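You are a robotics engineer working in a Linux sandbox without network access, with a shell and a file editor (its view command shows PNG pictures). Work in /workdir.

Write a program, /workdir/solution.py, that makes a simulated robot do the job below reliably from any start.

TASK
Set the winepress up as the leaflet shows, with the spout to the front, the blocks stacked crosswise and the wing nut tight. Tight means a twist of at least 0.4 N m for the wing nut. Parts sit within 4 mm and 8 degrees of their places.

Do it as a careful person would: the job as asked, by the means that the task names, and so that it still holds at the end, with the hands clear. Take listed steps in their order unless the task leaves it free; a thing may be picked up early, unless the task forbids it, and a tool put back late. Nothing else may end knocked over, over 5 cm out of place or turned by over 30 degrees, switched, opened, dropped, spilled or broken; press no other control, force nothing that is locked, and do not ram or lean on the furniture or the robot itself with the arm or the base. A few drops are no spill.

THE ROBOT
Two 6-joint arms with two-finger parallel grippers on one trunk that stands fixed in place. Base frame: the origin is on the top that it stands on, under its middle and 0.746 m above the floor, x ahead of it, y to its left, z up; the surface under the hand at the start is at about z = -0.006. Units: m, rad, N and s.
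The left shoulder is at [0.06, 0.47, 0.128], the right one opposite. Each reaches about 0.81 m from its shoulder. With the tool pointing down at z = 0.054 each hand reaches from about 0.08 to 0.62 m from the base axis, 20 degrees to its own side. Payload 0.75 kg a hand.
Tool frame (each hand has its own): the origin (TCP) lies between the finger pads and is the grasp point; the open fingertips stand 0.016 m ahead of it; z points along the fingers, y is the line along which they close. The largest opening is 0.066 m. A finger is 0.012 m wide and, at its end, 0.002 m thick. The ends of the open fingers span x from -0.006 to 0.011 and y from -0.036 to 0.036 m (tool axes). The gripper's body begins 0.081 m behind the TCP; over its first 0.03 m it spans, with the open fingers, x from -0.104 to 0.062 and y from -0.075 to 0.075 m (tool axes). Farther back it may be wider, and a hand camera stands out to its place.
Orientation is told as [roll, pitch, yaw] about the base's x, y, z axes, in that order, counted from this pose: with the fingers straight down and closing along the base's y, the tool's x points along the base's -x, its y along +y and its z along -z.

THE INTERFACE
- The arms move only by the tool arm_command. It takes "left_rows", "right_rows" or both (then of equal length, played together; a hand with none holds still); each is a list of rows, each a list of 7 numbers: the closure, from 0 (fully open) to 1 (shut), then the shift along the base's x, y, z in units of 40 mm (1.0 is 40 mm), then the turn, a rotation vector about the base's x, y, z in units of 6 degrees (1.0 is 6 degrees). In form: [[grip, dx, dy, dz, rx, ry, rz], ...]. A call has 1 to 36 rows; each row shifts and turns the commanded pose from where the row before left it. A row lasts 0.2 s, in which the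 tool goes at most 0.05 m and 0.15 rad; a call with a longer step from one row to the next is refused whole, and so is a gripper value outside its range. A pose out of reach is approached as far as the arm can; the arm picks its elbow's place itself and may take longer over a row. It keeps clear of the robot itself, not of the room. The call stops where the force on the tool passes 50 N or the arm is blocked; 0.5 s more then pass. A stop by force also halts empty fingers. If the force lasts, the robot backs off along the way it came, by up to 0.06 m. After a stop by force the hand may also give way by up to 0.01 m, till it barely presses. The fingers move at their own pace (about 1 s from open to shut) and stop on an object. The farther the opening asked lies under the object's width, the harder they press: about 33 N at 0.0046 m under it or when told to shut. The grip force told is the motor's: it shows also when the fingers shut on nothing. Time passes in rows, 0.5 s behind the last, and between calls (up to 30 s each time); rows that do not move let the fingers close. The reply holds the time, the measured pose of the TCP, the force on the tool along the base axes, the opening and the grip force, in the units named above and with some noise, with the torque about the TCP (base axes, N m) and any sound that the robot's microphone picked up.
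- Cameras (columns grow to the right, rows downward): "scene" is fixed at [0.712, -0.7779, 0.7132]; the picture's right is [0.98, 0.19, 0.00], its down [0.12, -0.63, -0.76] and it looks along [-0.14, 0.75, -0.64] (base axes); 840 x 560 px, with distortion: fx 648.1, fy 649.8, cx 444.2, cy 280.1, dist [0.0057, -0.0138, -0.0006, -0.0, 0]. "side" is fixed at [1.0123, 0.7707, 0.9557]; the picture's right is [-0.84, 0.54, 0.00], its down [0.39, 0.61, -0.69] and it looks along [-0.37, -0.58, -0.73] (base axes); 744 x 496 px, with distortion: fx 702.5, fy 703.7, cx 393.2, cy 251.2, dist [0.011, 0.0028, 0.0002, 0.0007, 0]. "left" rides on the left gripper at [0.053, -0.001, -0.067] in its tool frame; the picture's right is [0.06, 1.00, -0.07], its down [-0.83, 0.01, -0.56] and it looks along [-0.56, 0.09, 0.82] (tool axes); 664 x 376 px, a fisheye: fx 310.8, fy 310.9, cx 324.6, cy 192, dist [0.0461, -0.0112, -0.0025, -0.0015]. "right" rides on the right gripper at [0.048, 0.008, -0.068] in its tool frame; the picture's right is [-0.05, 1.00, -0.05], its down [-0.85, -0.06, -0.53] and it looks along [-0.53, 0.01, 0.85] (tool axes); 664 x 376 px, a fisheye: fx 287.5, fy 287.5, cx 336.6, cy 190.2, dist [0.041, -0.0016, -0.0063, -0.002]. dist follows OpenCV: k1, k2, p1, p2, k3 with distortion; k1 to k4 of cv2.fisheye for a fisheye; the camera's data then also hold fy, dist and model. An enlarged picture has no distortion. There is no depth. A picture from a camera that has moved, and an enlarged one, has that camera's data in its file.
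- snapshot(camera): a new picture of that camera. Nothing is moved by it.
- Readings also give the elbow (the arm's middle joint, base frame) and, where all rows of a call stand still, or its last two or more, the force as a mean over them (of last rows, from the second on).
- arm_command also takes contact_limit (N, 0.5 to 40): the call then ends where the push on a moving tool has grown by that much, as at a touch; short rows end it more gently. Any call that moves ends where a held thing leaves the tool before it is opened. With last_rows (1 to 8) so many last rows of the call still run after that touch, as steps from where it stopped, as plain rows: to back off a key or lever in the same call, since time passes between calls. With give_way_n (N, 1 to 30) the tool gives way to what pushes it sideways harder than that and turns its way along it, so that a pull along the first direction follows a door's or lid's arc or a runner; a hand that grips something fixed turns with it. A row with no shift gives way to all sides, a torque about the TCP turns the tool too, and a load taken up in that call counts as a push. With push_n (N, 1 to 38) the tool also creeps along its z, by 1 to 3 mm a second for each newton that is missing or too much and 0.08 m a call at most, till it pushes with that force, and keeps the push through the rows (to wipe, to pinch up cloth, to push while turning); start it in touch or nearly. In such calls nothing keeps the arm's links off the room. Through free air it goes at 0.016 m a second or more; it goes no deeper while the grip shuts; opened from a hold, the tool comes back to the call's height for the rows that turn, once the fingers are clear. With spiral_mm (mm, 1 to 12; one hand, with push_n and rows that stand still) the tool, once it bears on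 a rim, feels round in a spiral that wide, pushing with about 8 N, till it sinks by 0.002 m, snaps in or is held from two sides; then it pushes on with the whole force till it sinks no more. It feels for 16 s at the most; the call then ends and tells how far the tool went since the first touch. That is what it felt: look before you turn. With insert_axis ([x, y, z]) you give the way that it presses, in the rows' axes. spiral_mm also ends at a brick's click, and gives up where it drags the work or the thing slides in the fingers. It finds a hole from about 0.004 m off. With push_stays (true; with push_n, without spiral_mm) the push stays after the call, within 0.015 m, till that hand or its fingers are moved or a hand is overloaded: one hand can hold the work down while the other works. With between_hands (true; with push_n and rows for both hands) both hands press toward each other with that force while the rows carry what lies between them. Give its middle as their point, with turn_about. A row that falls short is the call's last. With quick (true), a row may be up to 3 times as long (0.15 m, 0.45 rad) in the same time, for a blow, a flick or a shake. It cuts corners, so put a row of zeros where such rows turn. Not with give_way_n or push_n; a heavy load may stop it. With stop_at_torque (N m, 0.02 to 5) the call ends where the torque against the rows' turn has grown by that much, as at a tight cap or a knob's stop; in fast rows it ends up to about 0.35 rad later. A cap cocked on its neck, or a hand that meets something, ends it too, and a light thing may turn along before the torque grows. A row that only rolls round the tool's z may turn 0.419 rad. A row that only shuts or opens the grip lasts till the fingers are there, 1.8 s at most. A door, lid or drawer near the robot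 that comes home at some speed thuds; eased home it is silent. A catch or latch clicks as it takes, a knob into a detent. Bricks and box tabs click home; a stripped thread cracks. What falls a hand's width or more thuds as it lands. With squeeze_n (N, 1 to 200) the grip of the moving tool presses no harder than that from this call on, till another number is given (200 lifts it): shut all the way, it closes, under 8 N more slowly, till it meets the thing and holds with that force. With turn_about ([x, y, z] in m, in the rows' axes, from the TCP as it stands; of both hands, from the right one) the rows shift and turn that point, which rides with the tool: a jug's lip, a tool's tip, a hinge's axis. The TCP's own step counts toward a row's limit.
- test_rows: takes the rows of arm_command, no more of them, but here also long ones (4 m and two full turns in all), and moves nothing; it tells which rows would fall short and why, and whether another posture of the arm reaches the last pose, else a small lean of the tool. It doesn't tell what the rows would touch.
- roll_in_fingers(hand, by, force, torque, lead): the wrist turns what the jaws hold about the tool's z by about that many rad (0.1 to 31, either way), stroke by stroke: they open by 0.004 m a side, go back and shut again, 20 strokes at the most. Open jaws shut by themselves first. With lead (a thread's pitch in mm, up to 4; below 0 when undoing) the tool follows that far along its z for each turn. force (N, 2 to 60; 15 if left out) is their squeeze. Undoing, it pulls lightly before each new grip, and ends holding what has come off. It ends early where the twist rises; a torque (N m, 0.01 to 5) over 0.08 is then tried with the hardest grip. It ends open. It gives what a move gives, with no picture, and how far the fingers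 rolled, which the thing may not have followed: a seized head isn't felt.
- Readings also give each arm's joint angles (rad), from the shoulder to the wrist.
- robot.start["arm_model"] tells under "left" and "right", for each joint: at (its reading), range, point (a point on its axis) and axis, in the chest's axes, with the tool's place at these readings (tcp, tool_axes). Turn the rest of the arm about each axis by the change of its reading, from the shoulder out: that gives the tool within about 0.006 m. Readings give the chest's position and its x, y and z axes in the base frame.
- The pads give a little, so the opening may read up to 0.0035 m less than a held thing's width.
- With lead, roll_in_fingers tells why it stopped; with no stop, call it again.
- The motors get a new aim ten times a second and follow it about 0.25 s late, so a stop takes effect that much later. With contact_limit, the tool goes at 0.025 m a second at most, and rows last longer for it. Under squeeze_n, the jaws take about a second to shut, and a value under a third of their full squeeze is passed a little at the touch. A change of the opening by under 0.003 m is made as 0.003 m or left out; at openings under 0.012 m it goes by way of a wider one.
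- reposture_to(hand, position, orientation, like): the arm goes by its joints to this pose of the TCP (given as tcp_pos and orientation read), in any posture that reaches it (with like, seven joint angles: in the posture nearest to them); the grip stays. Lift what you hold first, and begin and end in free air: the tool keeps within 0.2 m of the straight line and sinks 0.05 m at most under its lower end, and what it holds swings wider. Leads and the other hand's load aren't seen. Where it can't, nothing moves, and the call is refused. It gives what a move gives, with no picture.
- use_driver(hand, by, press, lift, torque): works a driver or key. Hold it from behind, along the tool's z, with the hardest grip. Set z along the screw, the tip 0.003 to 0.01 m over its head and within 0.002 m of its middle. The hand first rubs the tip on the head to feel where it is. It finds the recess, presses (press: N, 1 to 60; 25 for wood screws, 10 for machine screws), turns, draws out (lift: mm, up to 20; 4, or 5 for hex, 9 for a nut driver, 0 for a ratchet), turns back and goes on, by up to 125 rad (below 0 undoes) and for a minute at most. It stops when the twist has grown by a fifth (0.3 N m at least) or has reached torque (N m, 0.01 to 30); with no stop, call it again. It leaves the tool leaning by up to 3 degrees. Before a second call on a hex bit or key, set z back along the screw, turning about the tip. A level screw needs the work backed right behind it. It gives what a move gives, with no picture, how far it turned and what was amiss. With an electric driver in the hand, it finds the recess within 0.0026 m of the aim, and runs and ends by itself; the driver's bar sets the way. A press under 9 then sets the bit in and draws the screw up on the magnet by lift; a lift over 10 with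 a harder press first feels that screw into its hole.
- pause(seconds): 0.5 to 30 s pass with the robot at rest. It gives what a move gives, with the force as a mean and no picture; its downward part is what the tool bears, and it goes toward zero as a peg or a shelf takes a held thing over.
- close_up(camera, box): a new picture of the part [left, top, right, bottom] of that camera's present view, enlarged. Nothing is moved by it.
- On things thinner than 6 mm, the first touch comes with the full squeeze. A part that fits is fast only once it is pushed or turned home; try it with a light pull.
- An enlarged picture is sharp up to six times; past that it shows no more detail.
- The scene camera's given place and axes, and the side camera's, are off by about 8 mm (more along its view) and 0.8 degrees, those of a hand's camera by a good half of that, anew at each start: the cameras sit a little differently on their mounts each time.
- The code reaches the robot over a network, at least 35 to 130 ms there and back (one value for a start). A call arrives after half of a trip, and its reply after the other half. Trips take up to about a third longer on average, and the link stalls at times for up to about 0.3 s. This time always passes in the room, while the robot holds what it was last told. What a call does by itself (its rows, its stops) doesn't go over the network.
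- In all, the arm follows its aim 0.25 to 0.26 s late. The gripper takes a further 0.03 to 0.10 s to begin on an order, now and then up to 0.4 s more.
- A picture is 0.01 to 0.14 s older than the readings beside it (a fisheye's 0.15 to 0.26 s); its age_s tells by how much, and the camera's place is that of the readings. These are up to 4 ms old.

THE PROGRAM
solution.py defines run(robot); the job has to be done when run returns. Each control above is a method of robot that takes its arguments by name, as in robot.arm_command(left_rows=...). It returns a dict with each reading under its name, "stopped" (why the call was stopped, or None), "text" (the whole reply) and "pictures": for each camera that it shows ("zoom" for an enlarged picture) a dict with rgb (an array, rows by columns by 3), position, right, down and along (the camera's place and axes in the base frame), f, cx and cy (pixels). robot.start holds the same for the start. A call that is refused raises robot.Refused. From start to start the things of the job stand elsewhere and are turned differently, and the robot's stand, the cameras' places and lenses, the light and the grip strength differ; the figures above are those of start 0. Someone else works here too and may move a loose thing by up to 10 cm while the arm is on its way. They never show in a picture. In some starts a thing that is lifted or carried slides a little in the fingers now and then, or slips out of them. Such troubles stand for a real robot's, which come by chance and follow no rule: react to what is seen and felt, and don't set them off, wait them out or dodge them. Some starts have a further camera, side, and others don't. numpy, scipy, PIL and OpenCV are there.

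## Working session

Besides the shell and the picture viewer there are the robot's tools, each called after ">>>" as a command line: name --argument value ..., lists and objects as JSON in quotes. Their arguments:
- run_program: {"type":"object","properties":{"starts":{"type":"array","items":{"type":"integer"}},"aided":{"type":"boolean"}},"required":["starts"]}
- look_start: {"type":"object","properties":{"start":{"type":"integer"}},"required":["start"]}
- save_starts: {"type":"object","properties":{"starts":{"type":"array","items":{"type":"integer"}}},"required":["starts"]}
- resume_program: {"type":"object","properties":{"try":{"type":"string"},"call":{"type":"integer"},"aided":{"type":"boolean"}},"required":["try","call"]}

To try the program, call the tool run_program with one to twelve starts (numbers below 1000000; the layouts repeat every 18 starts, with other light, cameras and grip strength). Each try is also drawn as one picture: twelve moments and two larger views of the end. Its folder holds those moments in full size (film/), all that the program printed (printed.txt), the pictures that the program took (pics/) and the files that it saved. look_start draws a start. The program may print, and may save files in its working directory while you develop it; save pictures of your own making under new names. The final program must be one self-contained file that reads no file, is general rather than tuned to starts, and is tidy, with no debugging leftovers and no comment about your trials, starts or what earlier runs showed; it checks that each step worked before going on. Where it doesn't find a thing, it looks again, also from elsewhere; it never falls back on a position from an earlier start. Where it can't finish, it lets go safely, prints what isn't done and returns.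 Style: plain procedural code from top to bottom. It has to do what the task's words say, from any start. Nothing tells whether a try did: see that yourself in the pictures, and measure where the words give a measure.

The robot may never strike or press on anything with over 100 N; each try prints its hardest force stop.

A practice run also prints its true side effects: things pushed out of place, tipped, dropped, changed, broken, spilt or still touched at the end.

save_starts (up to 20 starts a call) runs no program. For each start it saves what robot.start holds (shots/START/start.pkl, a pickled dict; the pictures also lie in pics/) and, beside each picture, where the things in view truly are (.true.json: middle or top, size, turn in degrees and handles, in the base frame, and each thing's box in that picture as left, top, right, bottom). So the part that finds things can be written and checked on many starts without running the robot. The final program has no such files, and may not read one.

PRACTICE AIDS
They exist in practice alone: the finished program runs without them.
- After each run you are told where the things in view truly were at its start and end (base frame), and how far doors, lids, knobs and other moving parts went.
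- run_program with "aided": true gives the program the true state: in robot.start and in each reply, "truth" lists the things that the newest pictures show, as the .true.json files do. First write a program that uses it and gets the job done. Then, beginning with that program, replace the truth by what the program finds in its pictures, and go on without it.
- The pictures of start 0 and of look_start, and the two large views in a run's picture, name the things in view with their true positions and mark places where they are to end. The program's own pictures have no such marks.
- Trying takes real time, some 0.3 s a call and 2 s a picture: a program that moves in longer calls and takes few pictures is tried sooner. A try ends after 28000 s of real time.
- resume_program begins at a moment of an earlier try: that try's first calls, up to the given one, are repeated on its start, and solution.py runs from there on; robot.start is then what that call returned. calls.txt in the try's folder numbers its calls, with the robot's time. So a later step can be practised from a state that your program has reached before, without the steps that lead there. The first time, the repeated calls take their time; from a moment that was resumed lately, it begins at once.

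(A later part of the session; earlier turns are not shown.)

View /workdir/tmp/a.png

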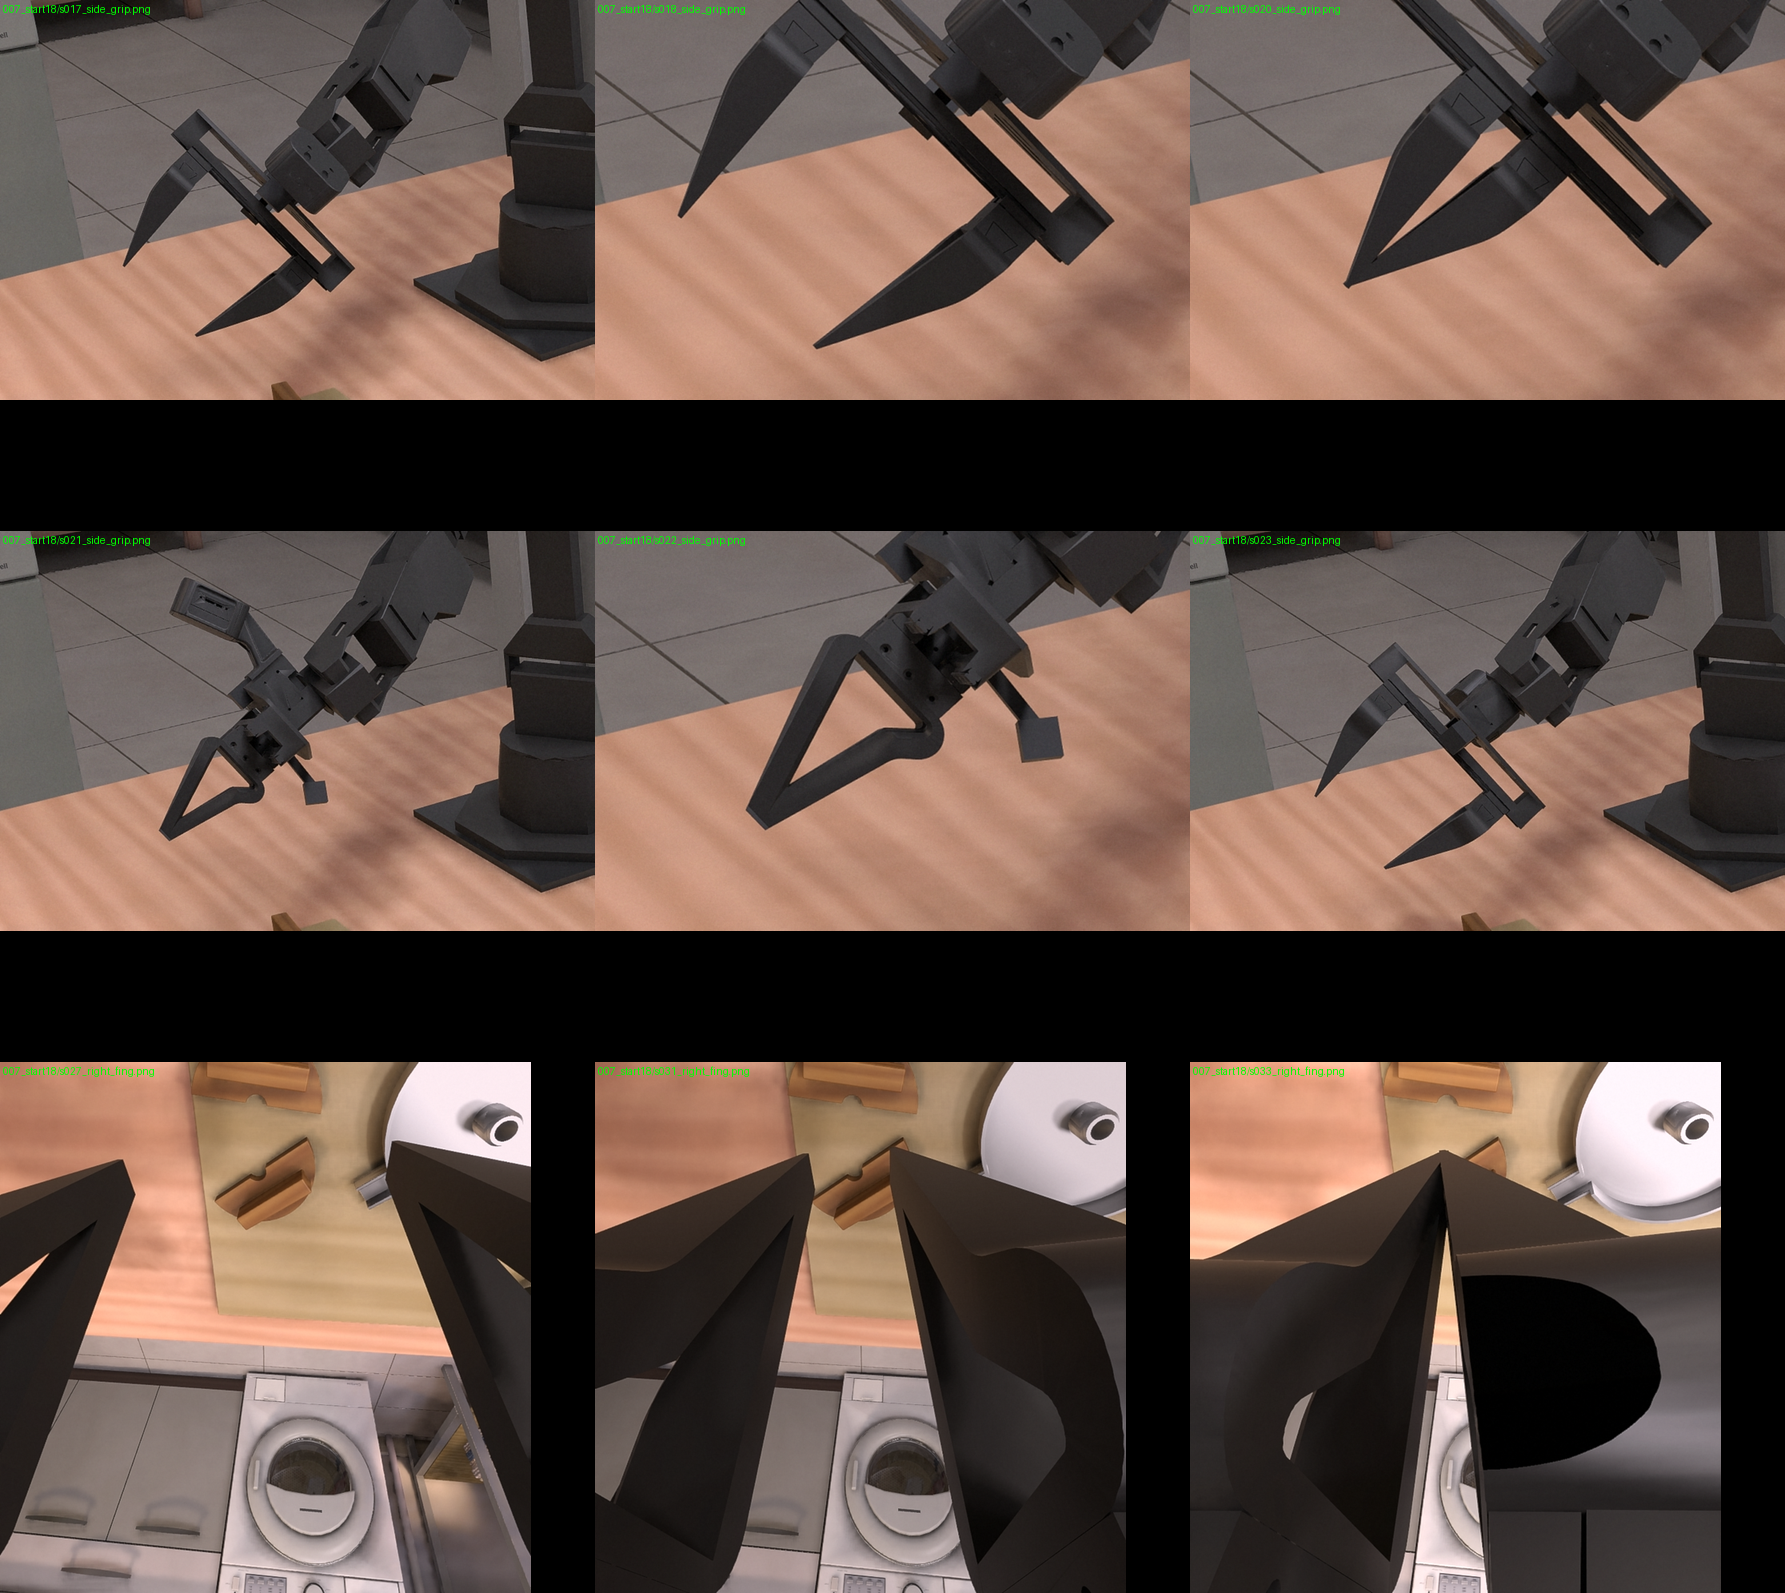

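```bash
cd /workdir; python3 - <<'E'
import re
s=open('dev/geo.py').read()
s=s.replace("R=60,z0=26,z1=35,r2=46,zb=16,rs=6,zt=208,rt=3,w=20,a=45,az=14,b=84,bz=3,c=96,cz=11,d=80,dz=27,e=45,ez=30,fr=8,fx=88","R=58,z0=28,z1=37,rs=5.9,zt=210,rt=3.4,w=17.5,a=50,az=22,b=86,bz=3,c=96,cz=5,d=90,dz=18,e=56,ez=35")
s=s.replace("R=78,Ri=75,H=22,zf=3,rt=10,zt=24,rc=8.5,rh=7,sw=12,si=10,sh=14,L=104","R=78,Ri=75,H=24,zf=3,rt=11,zt=24,rc=9,rh=7,sw=12,si=10,sh=14,L=104")
s=s.replace("R=40,z0=6,Rc=38,z1=8","R=40,z0=6,Rc=37.5,z1=8")
s=s.replace("[(10,3,12,0),(10,2,8,0),(10,2,6,0),(10,2,6,1),(10,2,5,1),(10,1,4,1),(8,1,3,1),(8,1,2,1),(6,1,1.5,1),(6,1,1.5,1)]","[(8,2,6,0),(8,2,4,0),(10,1,4,0),(10,1,4,1),(10,1,4,1),(10,1,3,1),(8,1,3,1),(8,1,3,1),(8,1,2,1),(8,1,2,1),(6,1,1.5,1),(6,1,1.5,1)]")
s=s.replace("(.92,.96,1,1.04,1.08)","np.arange(.92,1.09,.02)").replace("feat(c,3.)","feat(c,2.)").replace("rng+1,4.","rng+1,3.")
s=s.replace("ims+=main(k,fx,['side'] if len(sys.argv)>2 else [])[0]","ims+=main(k,fx)[0][-4:]")
open('dev/geo.py','w').write(s)
E
python3 dev/geo.py stand,a,e pan,R basket,R moon,R; cp tmp/a.png tmp/b.png; python3 dev/geo.py nut,R plate,R block,L
python3 - <<'E'
import sys; sys.path.insert(0,'dev')
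from base import *
import glob
np.set_printoptions(precision=1,suppress=True,linewidth=200)
M=[]
for f in glob.glob('shots/*/start.pkl'):
    s=pickle.load(open(f,'rb'))
    for h in SH:
        c=s['pictures'][h]; p,R=pose(s,h); a=R.T@c['along']; M.append([*(R.T@(c['position']-p)*1e3),np.degrees(np.arctan2(-a[0],a[2])),np.degrees(a[1]),c['f']])
M=np.array(M); print('mount',M.min(0),M.mean(0),M.max(0))
L=pickle.load(open('runs/007_start18/L.pkl','rb'))
R=[l for l in L if l[0]=='right'][-120:]
for j in range(6):
    qc=np.array([ik('right',*l[1]) for l in R[j*20:j*20+20]]); qm=np.array([ik('right',*pose(l[2],'right')) for l in R[j*20:j*20+20]])
    print(j,'cmd',(qc[:,j]-qc[-1,j])*1e3); print('  meas',(qm[:,j]-qc[-1,j])*1e3)
E
```

```text
stand R=58.4, z0=28.5, z1=36.9, rs=5.7, zt=209.9, rt=3.3, w=16.6, a=50.0, az=19.2, b=82.6, bz=4.5, c=95.5, cz=5.8, d=88.4, dz=19.5, e=56.0, ez=34.6 [0.88, 0.91, 0.92, 0.58, 0.7, 0.56, 0.91, 0.81, 0.83, 0.85]
pan R=78.0, Ri=75.8, H=22.7, zf=-0.2, rt=12.0, zt=21.4, rc=7.0, rh=7.1, sw=11.0, si=10.5, sh=14.1, L=104.6 [0.56, 0.59, 0.5, 0.51, 0.65, 0.75, 0.64, 0.68, 0.68]
basket R=53.5, Ri=49.9, H=73.6, zp=55.4, rt=13.5, rh=13.1, L=75.2, w=6.2, z0=53.2, z1=71.8 [0.82, 0.84, 0.89, 0.65, 0.86, 0.79, 0.78, 0.79]
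moon R=48.0, x0=0.8, rn=7.9, h=9.7, b0=16.6, b1=31.2, bl=32.9, H=30.0 [0.79, 0.77, 0.82, 0.72, 0.62, 0.67, 0.71, 0.81, 0.77, 0.69, 0.83]
nut R=15.0, H=22.2, rh=6.3, w=9.2, az=4.1, b=42.5, bz=12.2, c=45.0, cz=16.4, dz=30.0, e=41.9, ez=33.8, f=30.4, gz=21.2 [0.65, 0.73, 0.83, 0.76, 0.82, 0.86, 0.74]
plate R=40.0, z0=5.0, Rc=38.1, z1=7.2, rb=14.2, H=23.2, rh=7.1 [0.5, 0.92, 0.8, 0.9, 0.86, 0.9, 0.87, 0.89]
block L=44.0, w=9.9, H=19.2 [0.95, 0.96, 0.95, 0.98, 0.98, 0.96]
mount [ 44.2  -9.1 -72.3  30.4  -5.9 272.4] [ 50.4  -0.2 -68.   35.2  -0.  304.3] [ 56.8   8.8 -63.7  39.9   5.4 328.4]
0 cmd [ 4.  8. 12. 16. 20. 24. 25. 26. 27. 28. 24. 20. 16. 12.  8.  4.  3.  2.  1.  0.]
  meas [ -8.5  -3.7  -1.7   4.3   4.9   9.3  10.5  13.7  13.7  15.6  15.4   8.7   6.6   3.   -2.3  -9.   -9.   -9.4 -10.8  -9.8]
1 cmd [ 4.  8. 12. 16. 20. 24. 25. 26. 27. 28. 24. 20. 16. 12.  8.  4.  3.  2.  1.  0.]
  meas [21.8 21.7 21.2 21.  21.8 21.  20.7 20.7 20.7 20.7 20.7 21.4 21.3 21.1 20.6 21.1 21.  21.1 21.1 20.8]
2 cmd [ 4.  8. 12. 16. 20. 24. 25. 26. 27. 28. 24. 20. 16. 12.  8.  4.  3.  2.  1.  0.]
  meas [-2.7 -0.1  0.7  5.9 12.1 12.8 16.3 20.3 20.3 20.3 20.3 18.7 18.7 16.4  9.6  6.7  6.7  2.7  2.7  2.7]
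3 cmd [ 8. 16. 24. 32. 40. 48. 50. 52. 54. 56. 48. 40. 32. 24. 16.  8.  6.  4.  2.  0.]
  meas [47.8 54.6 59.  59.2 71.3 72.4 84.1 84.  87.1 83.9 73.2 73.2 63.5 61.3 50.4 49.5 50.9 35.6 34.  34. ]
4 cmd [ 8. 16. 24. 32. 40. 48. 50. 52. 54. 56. 48. 40. 32. 24. 16.  8.  6.  4.  2.  0.]
  meas [21.5 34.3 37.4 46.2 46.2 56.4 56.4 69.  69.  69.  72.2 64.9 57.6 55.8 42.  33.7 31.  26.4 22.6 22.6]
5 cmd [ 8. 16. 24. 32. 40. 48. 50. 52. 54. 56. 48. 40. 32. 24. 16.  8.  6.  4.  2.  0.]
  meas [-21.2 -23.5 -16.6 -11.8  -1.    7.7   7.7  14.9  14.9  14.9  14.9  14.9   6.8  -6.3 -13.9 -24.3 -24.3 -24.3 -24.3 -24.3]
```

View /workdir/tmp/b.png

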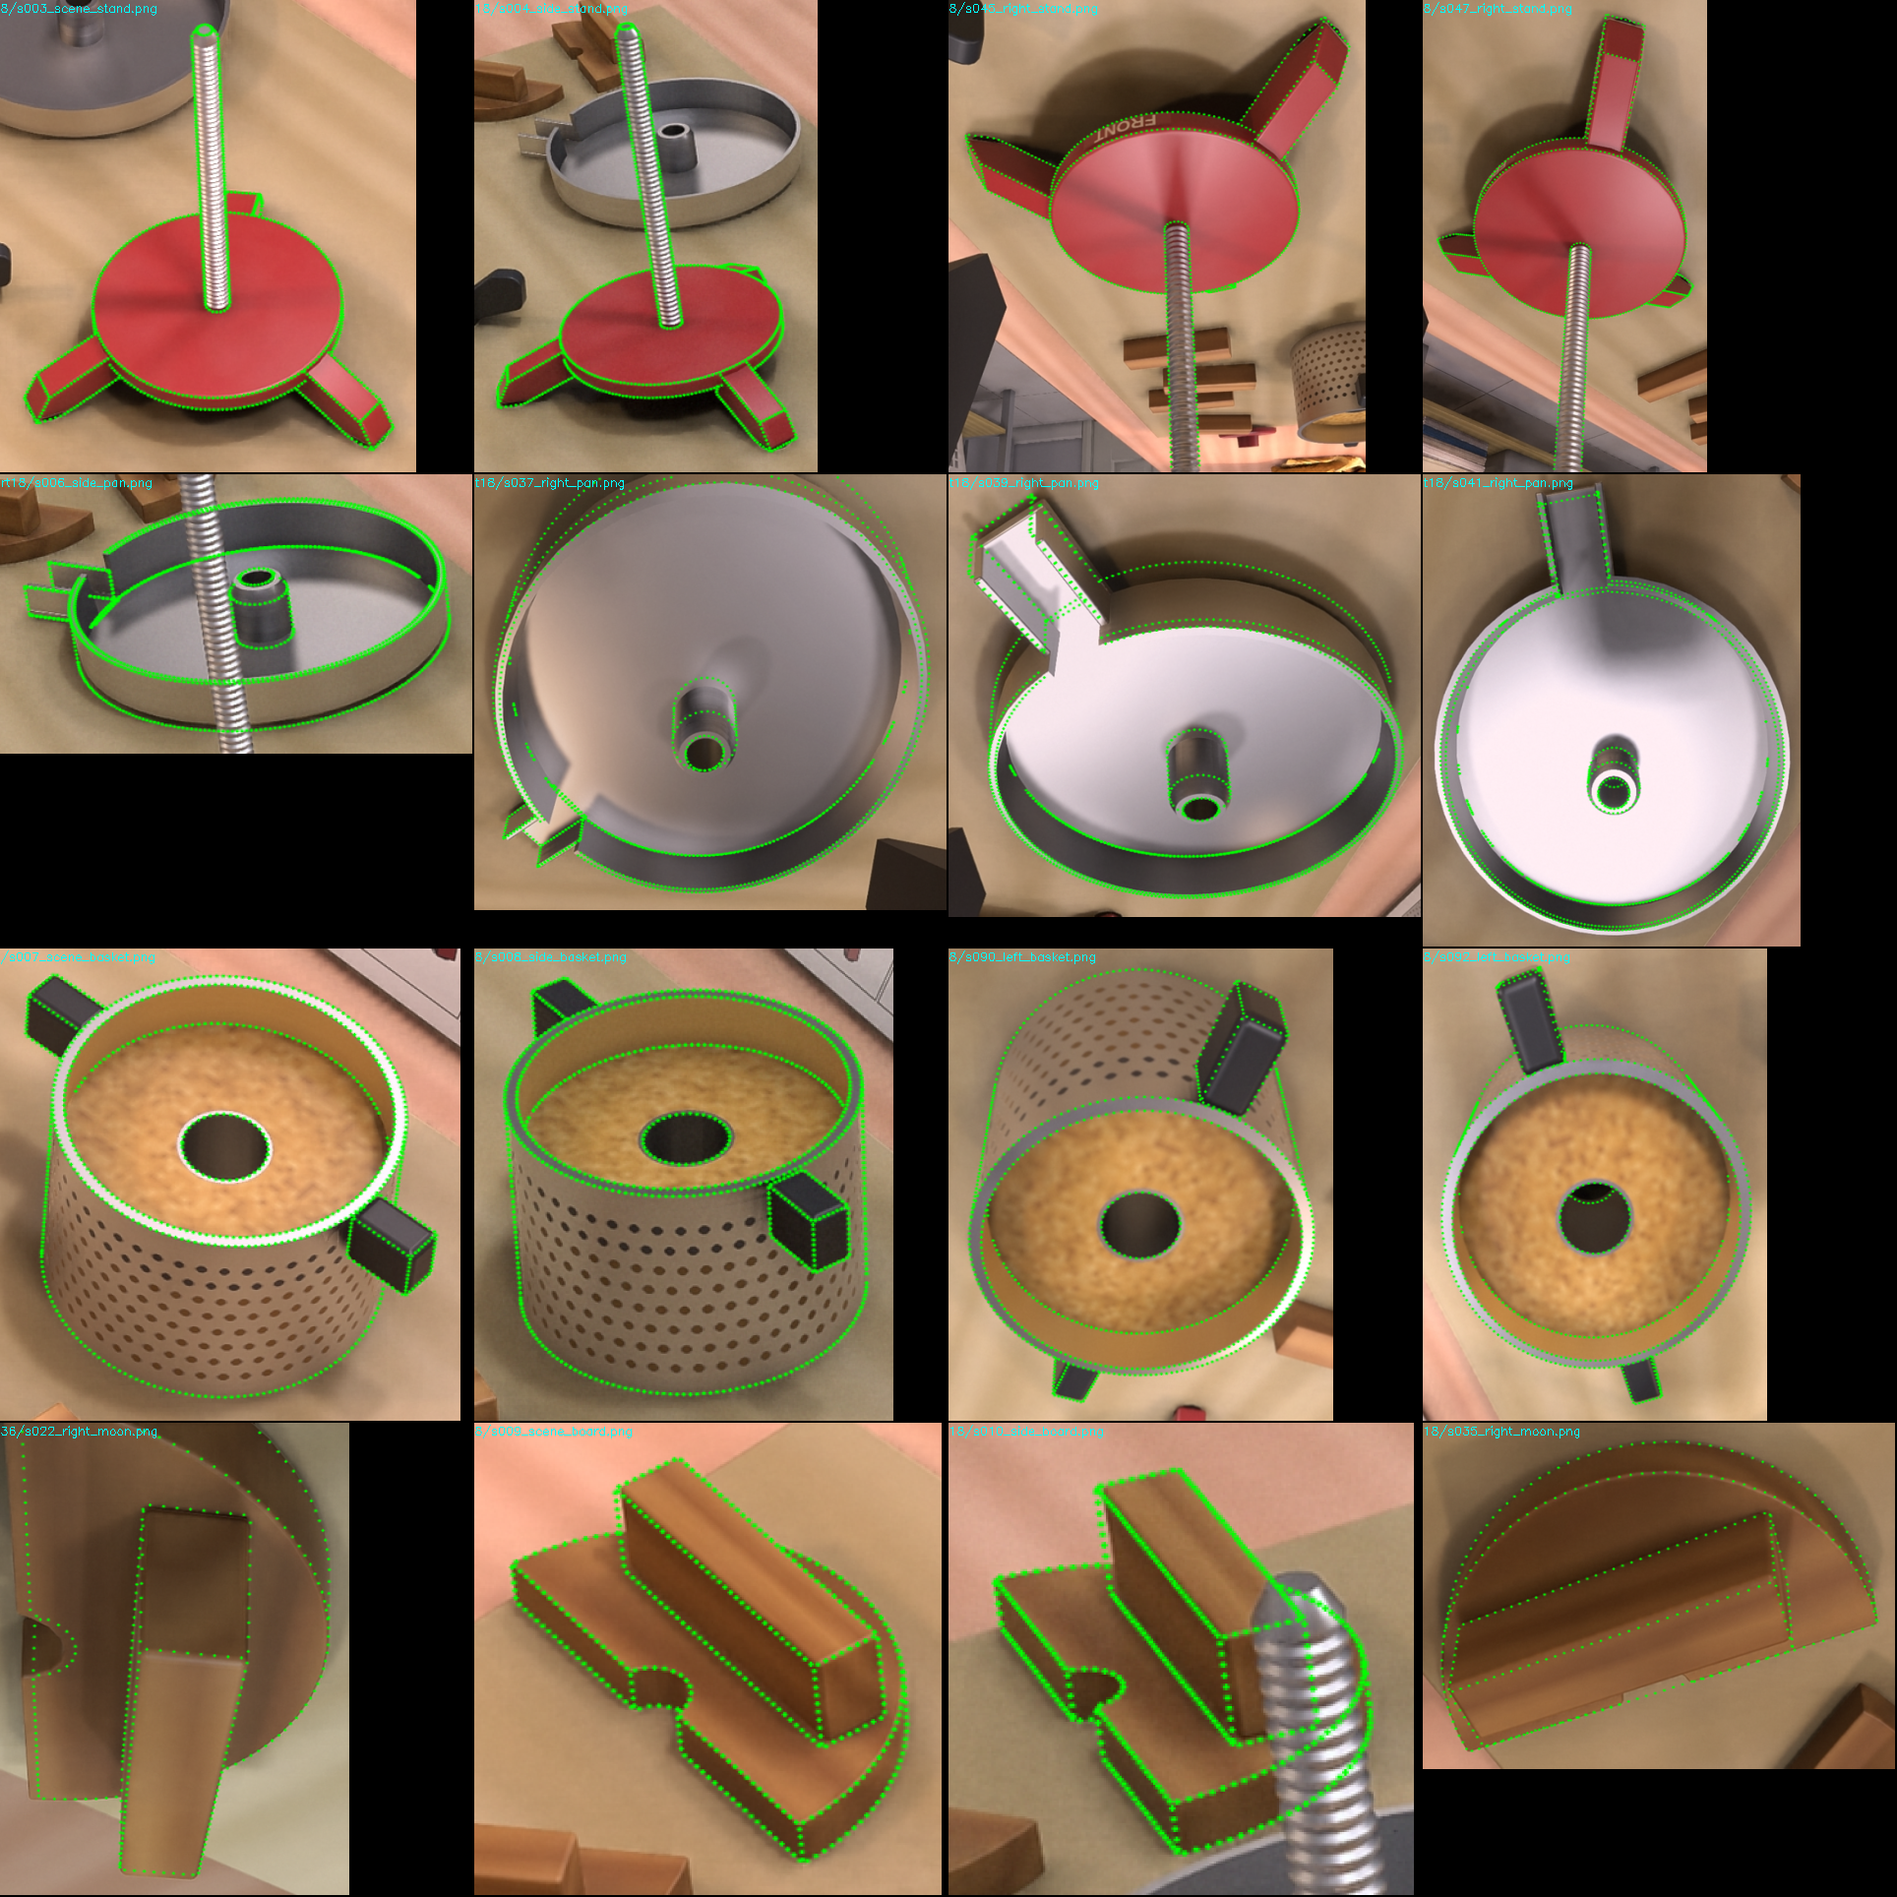

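```bash
cd /workdir; sed -i 's/R=78,Ri=75,H=24,zf=3,rt=11,zt=24,rc=9,rh=7,sw=12,si=10,sh=14,L=104/R=78,Ri=74.5,H=20,zf=2,rt=11.5,zt=24,rc=9.5,rh=7,sw=12,si=10,sh=14,L=104/' dev/geo.py; python3 dev/geo.py pan,R,L,zt;  python3 dev/geo.py pan,R,L,zt,H,Ri,zf; python3 mont.py tmp/c.png 1 0.8 tmp/a.png
cat >> dev/base.py <<'E'
def jac(h,q):
    p,R=fk(h,q); J=np.zeros((6,6))
    for j in range(6):
        a,B=fk(h,q+1e-6*np.eye(6)[j]); J[:,j]=np.r_[a-p,lg(B@R.T)]/1e-6
    return J
def tau(r,h): return -jac(h,joints(r,h)).T@np.r_[r.get(h+'_mean force',r[h+'_ft_force']),r[h+'_torque']]
E
python3 - <<'E'
import sys; sys.path.insert(0,'dev')
from base import *
np.set_printoptions(precision=2,suppress=True,linewidth=220)
L=pickle.load(open('runs/007_start18/L.pkl','rb'))
R=[l for l in L if l[0]=='right'][-120:]
for j in range(6):
    r=R[j*20:j*20+20]
    qm=np.array([joints(l[2],'right') for l in r]); t=np.array([tau(l[2],'right') for l in r])
    print(j,'q',np.round((qm[:,j]-qm[-1,j])*1e3).astype(int)); print('  tau',t[:,j])
for l in [l for l in L if l[0]=='left'][::2]:
    h=l[0]; q=joints(l[2],h); print(q[1:3],np.round((ik(h,*l[1],q)-q)*1e3),tau(l[2],h))
E
```

```text
pan R=78.0, Ri=75.7, H=22.5, zf=-0.1, rt=11.9, zt=24.0, rc=9.2, rh=7.1, sw=11.4, si=10.0, sh=15.7, L=104.0 [0.53, 0.57, 0.5, 0.52, 0.6, 0.76, 0.61, 0.67, 0.61]
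pan R=78.0, Ri=74.5, H=20.0, zf=2.0, rt=11.7, zt=24.0, rc=9.6, rh=7.1, sw=11.5, si=9.7, sh=14.9, L=104.0 [0.59, 0.58, 0.6, 0.52, 0.51, 0.57, 0.56, 0.45, 0.48]
0 q [ 2  5  9 14 14 19 19 23 23 24 24 17 16 12  7  0  0  0  0  0]
  tau [ 1.09  0.72  1.15  1.45  0.19  0.74  0.94  1.03  0.6   0.51  0.05 -0.28  0.37 -0.    0.02 -0.19  0.39  0.46  0.81  0.76]
1 q [0 0 0 0 0 0 0 0 0 0 0 0 0 0 0 0 0 0 0 0]
  tau [-1.63  0.01  0.28 -1.21  0.9  -0.64 -0.27  0.3   0.49  1.42 -0.35  0.38 -0.4  -0.41 -2.21 -2.11 -2.22 -2.5  -2.67 -3.26]
2 q [-7 -5 -4  2  9 10 12 16 16 16 16 16 16 14  5  3  3  0  0  0]
  tau [ 2.35  4.06  0.95  3.91  4.3   2.19  3.89  4.39  4.15  3.7   3.9  -1.98 -1.05 -2.81 -3.07 -3.3  -2.62 -2.99 -3.04 -3.17]
3 q [14 22 24 24 36 38 49 49 52 52 38 42 29 28 17 14 14  2  0  0]
  tau [ 0.11  0.12  0.17  0.16  0.07  0.32  0.18  0.21  0.19  0.21  0.2  -0.06  0.05 -0.07  0.12 -0.06  0.1   0.25  0.21  0.13]
4 q [-2 10 12 26 26 35 35 45 45 45 49 42 35 33 19 10 10  2  0  0]
  tau [ 0.31 -0.81  1.46 -0.09  2.06  1.81  1.53  0.79  0.44  0.85 -0.84 -0.02  0.02 -0.53 -0.4   0.26  0.17  0.21  0.34  0.25]
5 q [ 2  7  9 16 25 34 34 39 39 39 39 39 32 23  9  0  0  0  0  0]
  tau [ 0.15  0.12  0.14  0.03 -0.01  0.03  0.01 -0.01 -0.    0.01 -0.05 -0.06 -0.1  -0.1   0.01 -0.09 -0.09 -0.08 -0.12 -0.09]
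[0.42 1.15] [ -0. -12.  21. -27. -41.  24.] [ 1.47 -1.05 -4.44 -0.78 -3.7  -0.08]
[0.18 1.52] [ 13. -42.  30. -23. -38.  25.] [-0.11  0.52  5.24  0.2   3.31  0.03]
[0.29 1.27] [  3. -50.  36.   3. -42. -10.] [ 0.99  0.79  5.33  0.06  3.77 -0.01]
[0.64 0.67] [  4. -12.  13. -16. -28.   9.] [ 0.15 -3.43 -6.51 -0.01 -5.75 -0.03]
[0.52 0.98] [ 10.  -7.   8. -17. -19.   6.] [ 0.08 -2.77 -6.31  0.21 -4.2  -0.04]
[0.38 1.02] [  5.  -2.  -0. -15. -10.   6.] [-0.63 -2.59 -6.12  0.05 -4.17  0.04]
[0.46 0.92] [  1.   3. -15.  -7.   4.  -6.] [-1.62 -2.9  -6.43  0.21 -4.64  0.01]
[0.13 1.43] [ -3. -24.  -3.   6.   6.  -3.] [ 0.22  0.33  4.96 -0.    3.53  0.06]
[0.54 0.85] [ -4.   7. -24.   8.  11.  -4.] [-1.59 -2.35 -5.39  0.23 -4.24 -0.03]
[0.1  1.78] [ -6. -25.   8.  30. -21. -31.] [ 0.04 -0.23  4.45  0.03  2.51 -0.03]
[0.06 1.77] [ -4. -25.   9.  29.  -6. -34.] [ 1.74 -0.21  4.35 -0.46  2.69  0.05]
```

View /workdir/tmp/c.png

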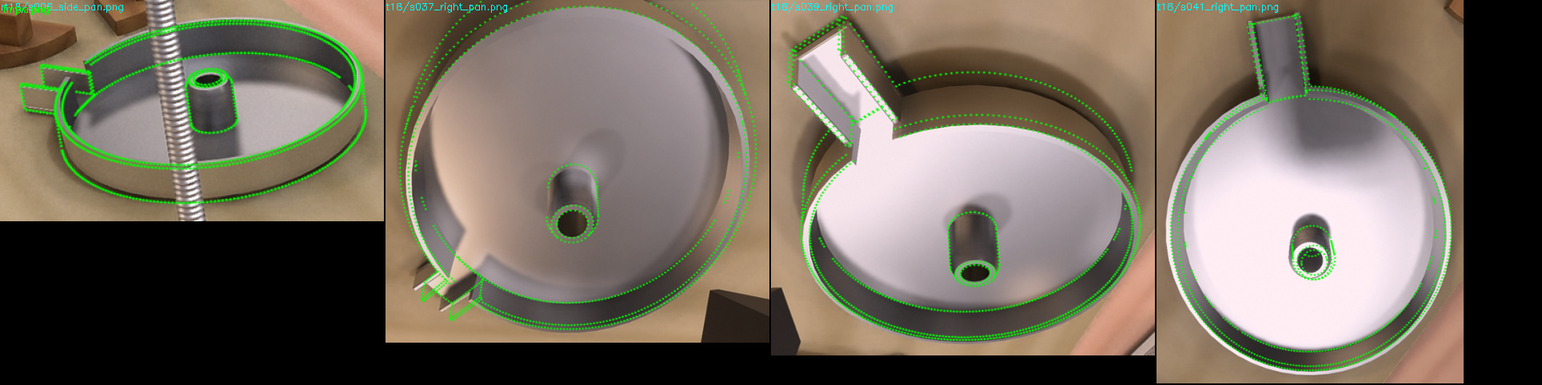

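```bash
cd /workdir; python3 - <<'E'
s=open('dev/geo.py').read()
s=s.replace("R=78,Ri=74.5,H=20,zf=2,rt=11.5,zt=24,rc=9.5,rh=7,sw=12,si=10,sh=14,L=104","R=78,Ri=75.5,H=22,zf=3,rt=11.2,zt=24,rc=9.5,rh=7,sw=11.5,si=9.5,sh=15,L=104")
s=s.replace("""    return shape(lathe([(Ri,zf),(Ri,0)""","""    sh=shape(lathe([(Ri,zf),(Ri,0)""").replace("box(-si,si,-L,-74,0,zf))\n","box(-si,si,-L,-74,0,zf))\n    sh['skip']=sh['P'][:,2]<1e-5; return sh\n")
s=s.replace("np.arange(.92,1.09,.02)","np.arange(.92,1.09,.01)")
open('dev/geo.py','w').write(s)
s=open('dev/vis0.py').read()
s=s.replace("i=np.flatnonzero((a!=b)|(sh['sharp']&a));","i=np.flatnonzero(((a!=b)|(sh['sharp']&a))&~sh.get('skip',np.False_));")
open('dev/vis0.py','w').write(s)
s=open('dev/base.py').read()
s=s[:s.index('def tau')]+'''def tau(r,h):
    F=np.array(r.get(h+'_mean force',r[h+'_ft_force'])); R=pose(r,h)[1]
    return -jac(h,joints(r,h)).T@np.r_[F,r[h+'_torque']+np.cross(-HAND*R[:,2],F)]
'''
open('dev/base.py','w').write(s)
E
python3 dev/geo.py pan,R,L,zt;  python3 mont.py tmp/c.png 1 0.8 tmp/a.png
python3 - <<'E'
import sys; sys.path.insert(0,'dev')
from base import *
np.set_printoptions(precision=2,suppress=True,linewidth=220)
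L=pickle.load(open('runs/007_start18/L.pkl','rb'))
R=[l for l in L if l[0]=='right'][-120:]
for j in range(5):
    r=R[j*20:j*20+20]
    t=np.array([tau(l[2],'right') for l in r]); print(j,'  tau',t[:,j])
for l in [l for l in L if l[0]=='left'][::2]:
    h=l[0]; q=joints(l[2],h); print(q[1:3],np.round((ik(h,*l[1],q)-q)*1e3),tau(l[2],h))
E
```

```text
pan R=78.0, Ri=77.4, H=23.5, zf=0.2, rt=12.0, zt=24.0, rc=9.7, rh=7.0, sw=11.7, si=10.0, sh=14.2, L=104.0 [0.52, 0.59, 0.46, 0.58, 0.62, 0.75, 0.47, 0.6, 0.53]
0   tau [ 0.57  0.27  0.54  0.78 -0.06  0.33  0.52  0.59  0.24  0.16 -0.2  -0.32  0.   -0.27 -0.27 -0.38  0.11  0.02  0.27  0.2 ]
1   tau [-1.86 -1.27 -0.85 -0.04  0.41  0.75  0.98  0.8   1.04  1.25  0.84 -0.02 -0.11 -0.41 -1.14 -1.82 -2.14 -1.89 -1.9  -1.91]
2   tau [ 0.7   1.49  0.05  1.43  1.72  0.73  1.5   1.73  1.67  1.42  1.46 -1.37 -1.15 -1.87 -1.95 -2.19 -1.9  -2.04 -2.18 -2.13]
3   tau [ 0.07  0.1   0.14 -0.04  0.06  0.1   0.12  0.09  0.11 -0.04  0.07 -0.1  -0.1  -0.13 -0.07 -0.09  0.03 -0.08 -0.07 -0.04]
4   tau [ 0.35  0.36 -0.07  0.35 -0.15  0.2   0.2   0.39  0.38  0.37  0.38 -0.43 -0.02 -0.29 -0.26 -0.42 -0.45 -0.41 -0.43 -0.42]
[0.42 1.15] [ -0. -12.  21. -27. -41.  24.] [-0.23  1.8  -1.59 -0.17 -0.39 -0.08]
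[0.18 1.52] [ 13. -42.  30. -23. -38.  25.] [ 0.29 -3.18  1.54 -0.09 -0.4   0.03]
[0.29 1.27] [  3. -50.  36.   3. -42. -10.] [ 0.29 -3.2   1.34  0.1  -0.28 -0.01]
[0.64 0.67] [  4. -12.  13. -16. -28.   9.] [-0.08  1.94 -1.13  0.08 -0.36 -0.03]
[0.52 0.98] [ 10.  -7.   8. -17. -19.   6.] [ 0.22  1.8  -1.75  0.1   0.36 -0.04]
[0.38 1.02] [  5.  -2.  -0. -15. -10.   6.] [-0.09  1.69 -1.83 -0.1   0.15  0.04]
[0.46 0.92] [  1.   3. -15.  -7.   4.  -6.] [-0.39  1.97 -1.56  0.08  0.39  0.01]
[0.13 1.43] [ -3. -24.  -3.   6.   6.  -3.] [ 0.08 -3.32  1.3  -0.05 -0.13  0.05]
[0.54 0.85] [ -4.   7. -24.   8.  11.  -4.] [-0.25  1.92 -1.12  0.1   0.25 -0.03]
[0.1  1.78] [ -6. -25.   8.  30. -21. -31.] [ 0.09 -3.13  1.55 -0.01 -0.4  -0.03]
[0.06 1.77] [ -4. -25.   9.  29.  -6. -34.] [ 0.06 -2.88  1.68  0.1  -0.39  0.05]
```

View /workdir/tmp/c.png

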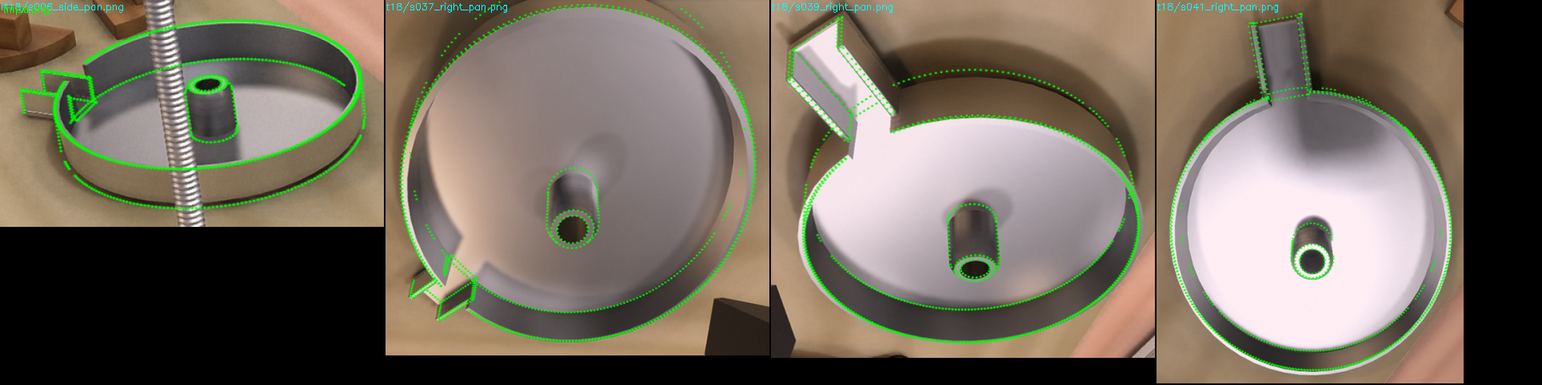

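```bash
cd /workdir; python3 - <<'E'
s=open('dev/geo.py').read()
s=s.replace("R=78,Ri=75.5,H=22,zf=3,","R=78,Ri=75,Rb=75,Rf=72,H=22,zf=3,")
s=s.replace("lathe([(Ri,zf),(Ri,0),(R,0),(R,H),(Ri,H)],np.arcsin(si/76)),lathe([(rh,0),(Ri,0),(Ri,zf)","lathe([(Rf,zf),(Rf,0),(Rb,0),(R,H),(Ri,H)],np.arcsin(si/76)),lathe([(rh,0),(Rf+1,0),(Rf+1,zf)")
s=s.replace("sh['skip']=sh['P'][:,2]<1e-5; ","")
open('dev/geo.py','w').write(s)
E
python3 dev/geo.py pan,R,L,zt;  python3 mont.py tmp/c.png 1 0.8 tmp/a.png
```

```text
pan R=78.0, Ri=78.0, Rb=75.2, Rf=74.2, H=21.9, zf=0.2, rt=11.8, zt=24.0, rc=9.4, rh=7.2, sw=11.6, si=9.9, sh=13.0, L=104.0 [0.73, 0.82, 0.78, 0.66, 0.8, 0.8, 0.68, 0.79, 0.64]
```

View /workdir/tmp/c.png

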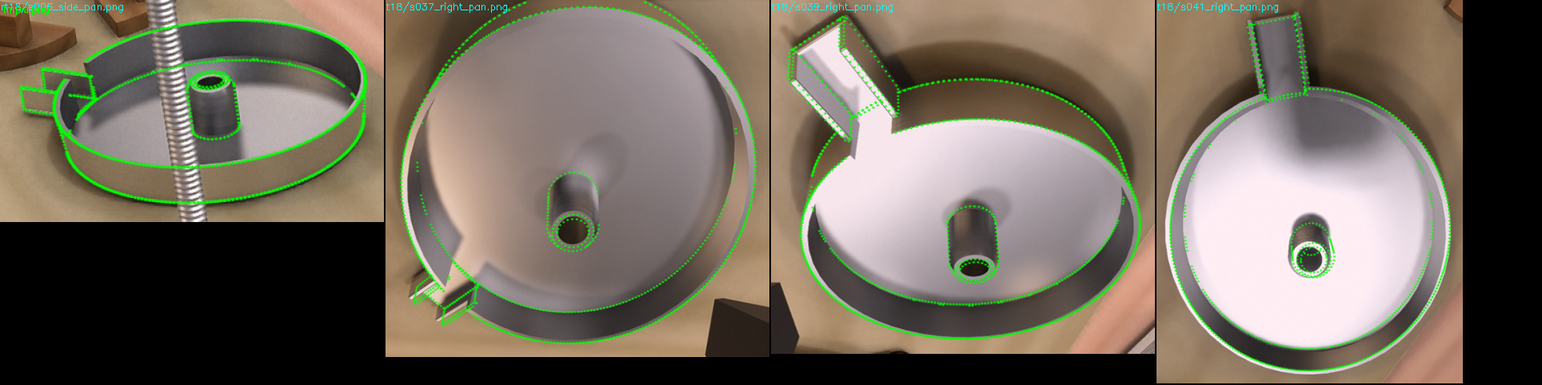

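```bash
cd /workdir; cat >> dev/vis0.py <<'E'
from scipy.spatial import cKDTree
def owned(u,n,r):
    m=u+r[:,None]*n; j=cKDTree(u).query(m,min(6,len(u)))[1]; d=m[:,None]-u[j]
    return ~((np.abs((n[j]*n[:,None]).sum(2))>.9)&(np.abs((n[j]*d).sum(2))<np.abs(r)[:,None]-.3)&(np.abs((n[j]*(u[:,None]-u[j])).sum(2))>1.2)&(np.linalg.norm(d,axis=2)<14)).any(1)
E
sed -i 's|w=w\*np.where(sil,1,.4)/sig\*\*2|w=w*np.where(sil,1,.4)/sig**2*(owned(u,n,r) if it else 1)|; s/Ri=75,Rb=75,Rf=72,H=22,zf=3,/Ri=75,Rb=74.5,Rf=72,H=22,zf=2.5,/' dev/geo.py;  python3 dev/geo.py pan,R,L,zt; python3 dev/geo.py basket,R plate,R moon,R; python3 dev/geo.py pan,R,L,zt,Ri; python3 mont.py tmp/c.png 1 0.8 tmp/a.png
```

```text
pan R=78.0, Ri=75.7, Rb=74.3, Rf=71.7, H=22.3, zf=3.0, rt=11.9, zt=24.0, rc=9.6, rh=7.0, sw=11.6, si=9.0, sh=14.4, L=104.0 [0.64, 0.71, 0.8, 0.53, 0.66, 0.75, 0.65, 0.67, 0.5]
basket R=53.5, Ri=49.9, H=73.5, zp=55.3, rt=13.5, rh=13.1, L=75.1, w=6.2, z0=53.0, z1=71.7 [0.82, 0.84, 0.91, 0.66, 0.86, 0.79, 0.79, 0.85]
plate R=40.0, z0=5.0, Rc=38.0, z1=7.1, rb=14.2, H=23.1, rh=7.1 [0.47, 0.92, 0.82, 0.91, 0.85, 0.86, 0.88, 0.9]
moon R=48.0, x0=0.8, rn=7.9, h=9.6, b0=16.7, b1=31.3, bl=32.9, H=30.0 [0.8, 0.78, 0.82, 0.72, 0.62, 0.69, 0.72, 0.81, 0.77, 0.67, 0.86]
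pan R=78.0, Ri=75.0, Rb=74.3, Rf=71.6, H=22.0, zf=2.7, rt=11.9, zt=24.0, rc=9.6, rh=7.0, sw=11.6, si=9.3, sh=14.4, L=104.0 [0.67, 0.74, 0.69, 0.5, 0.65, 0.69, 0.59, 0.71, 0.51]
```

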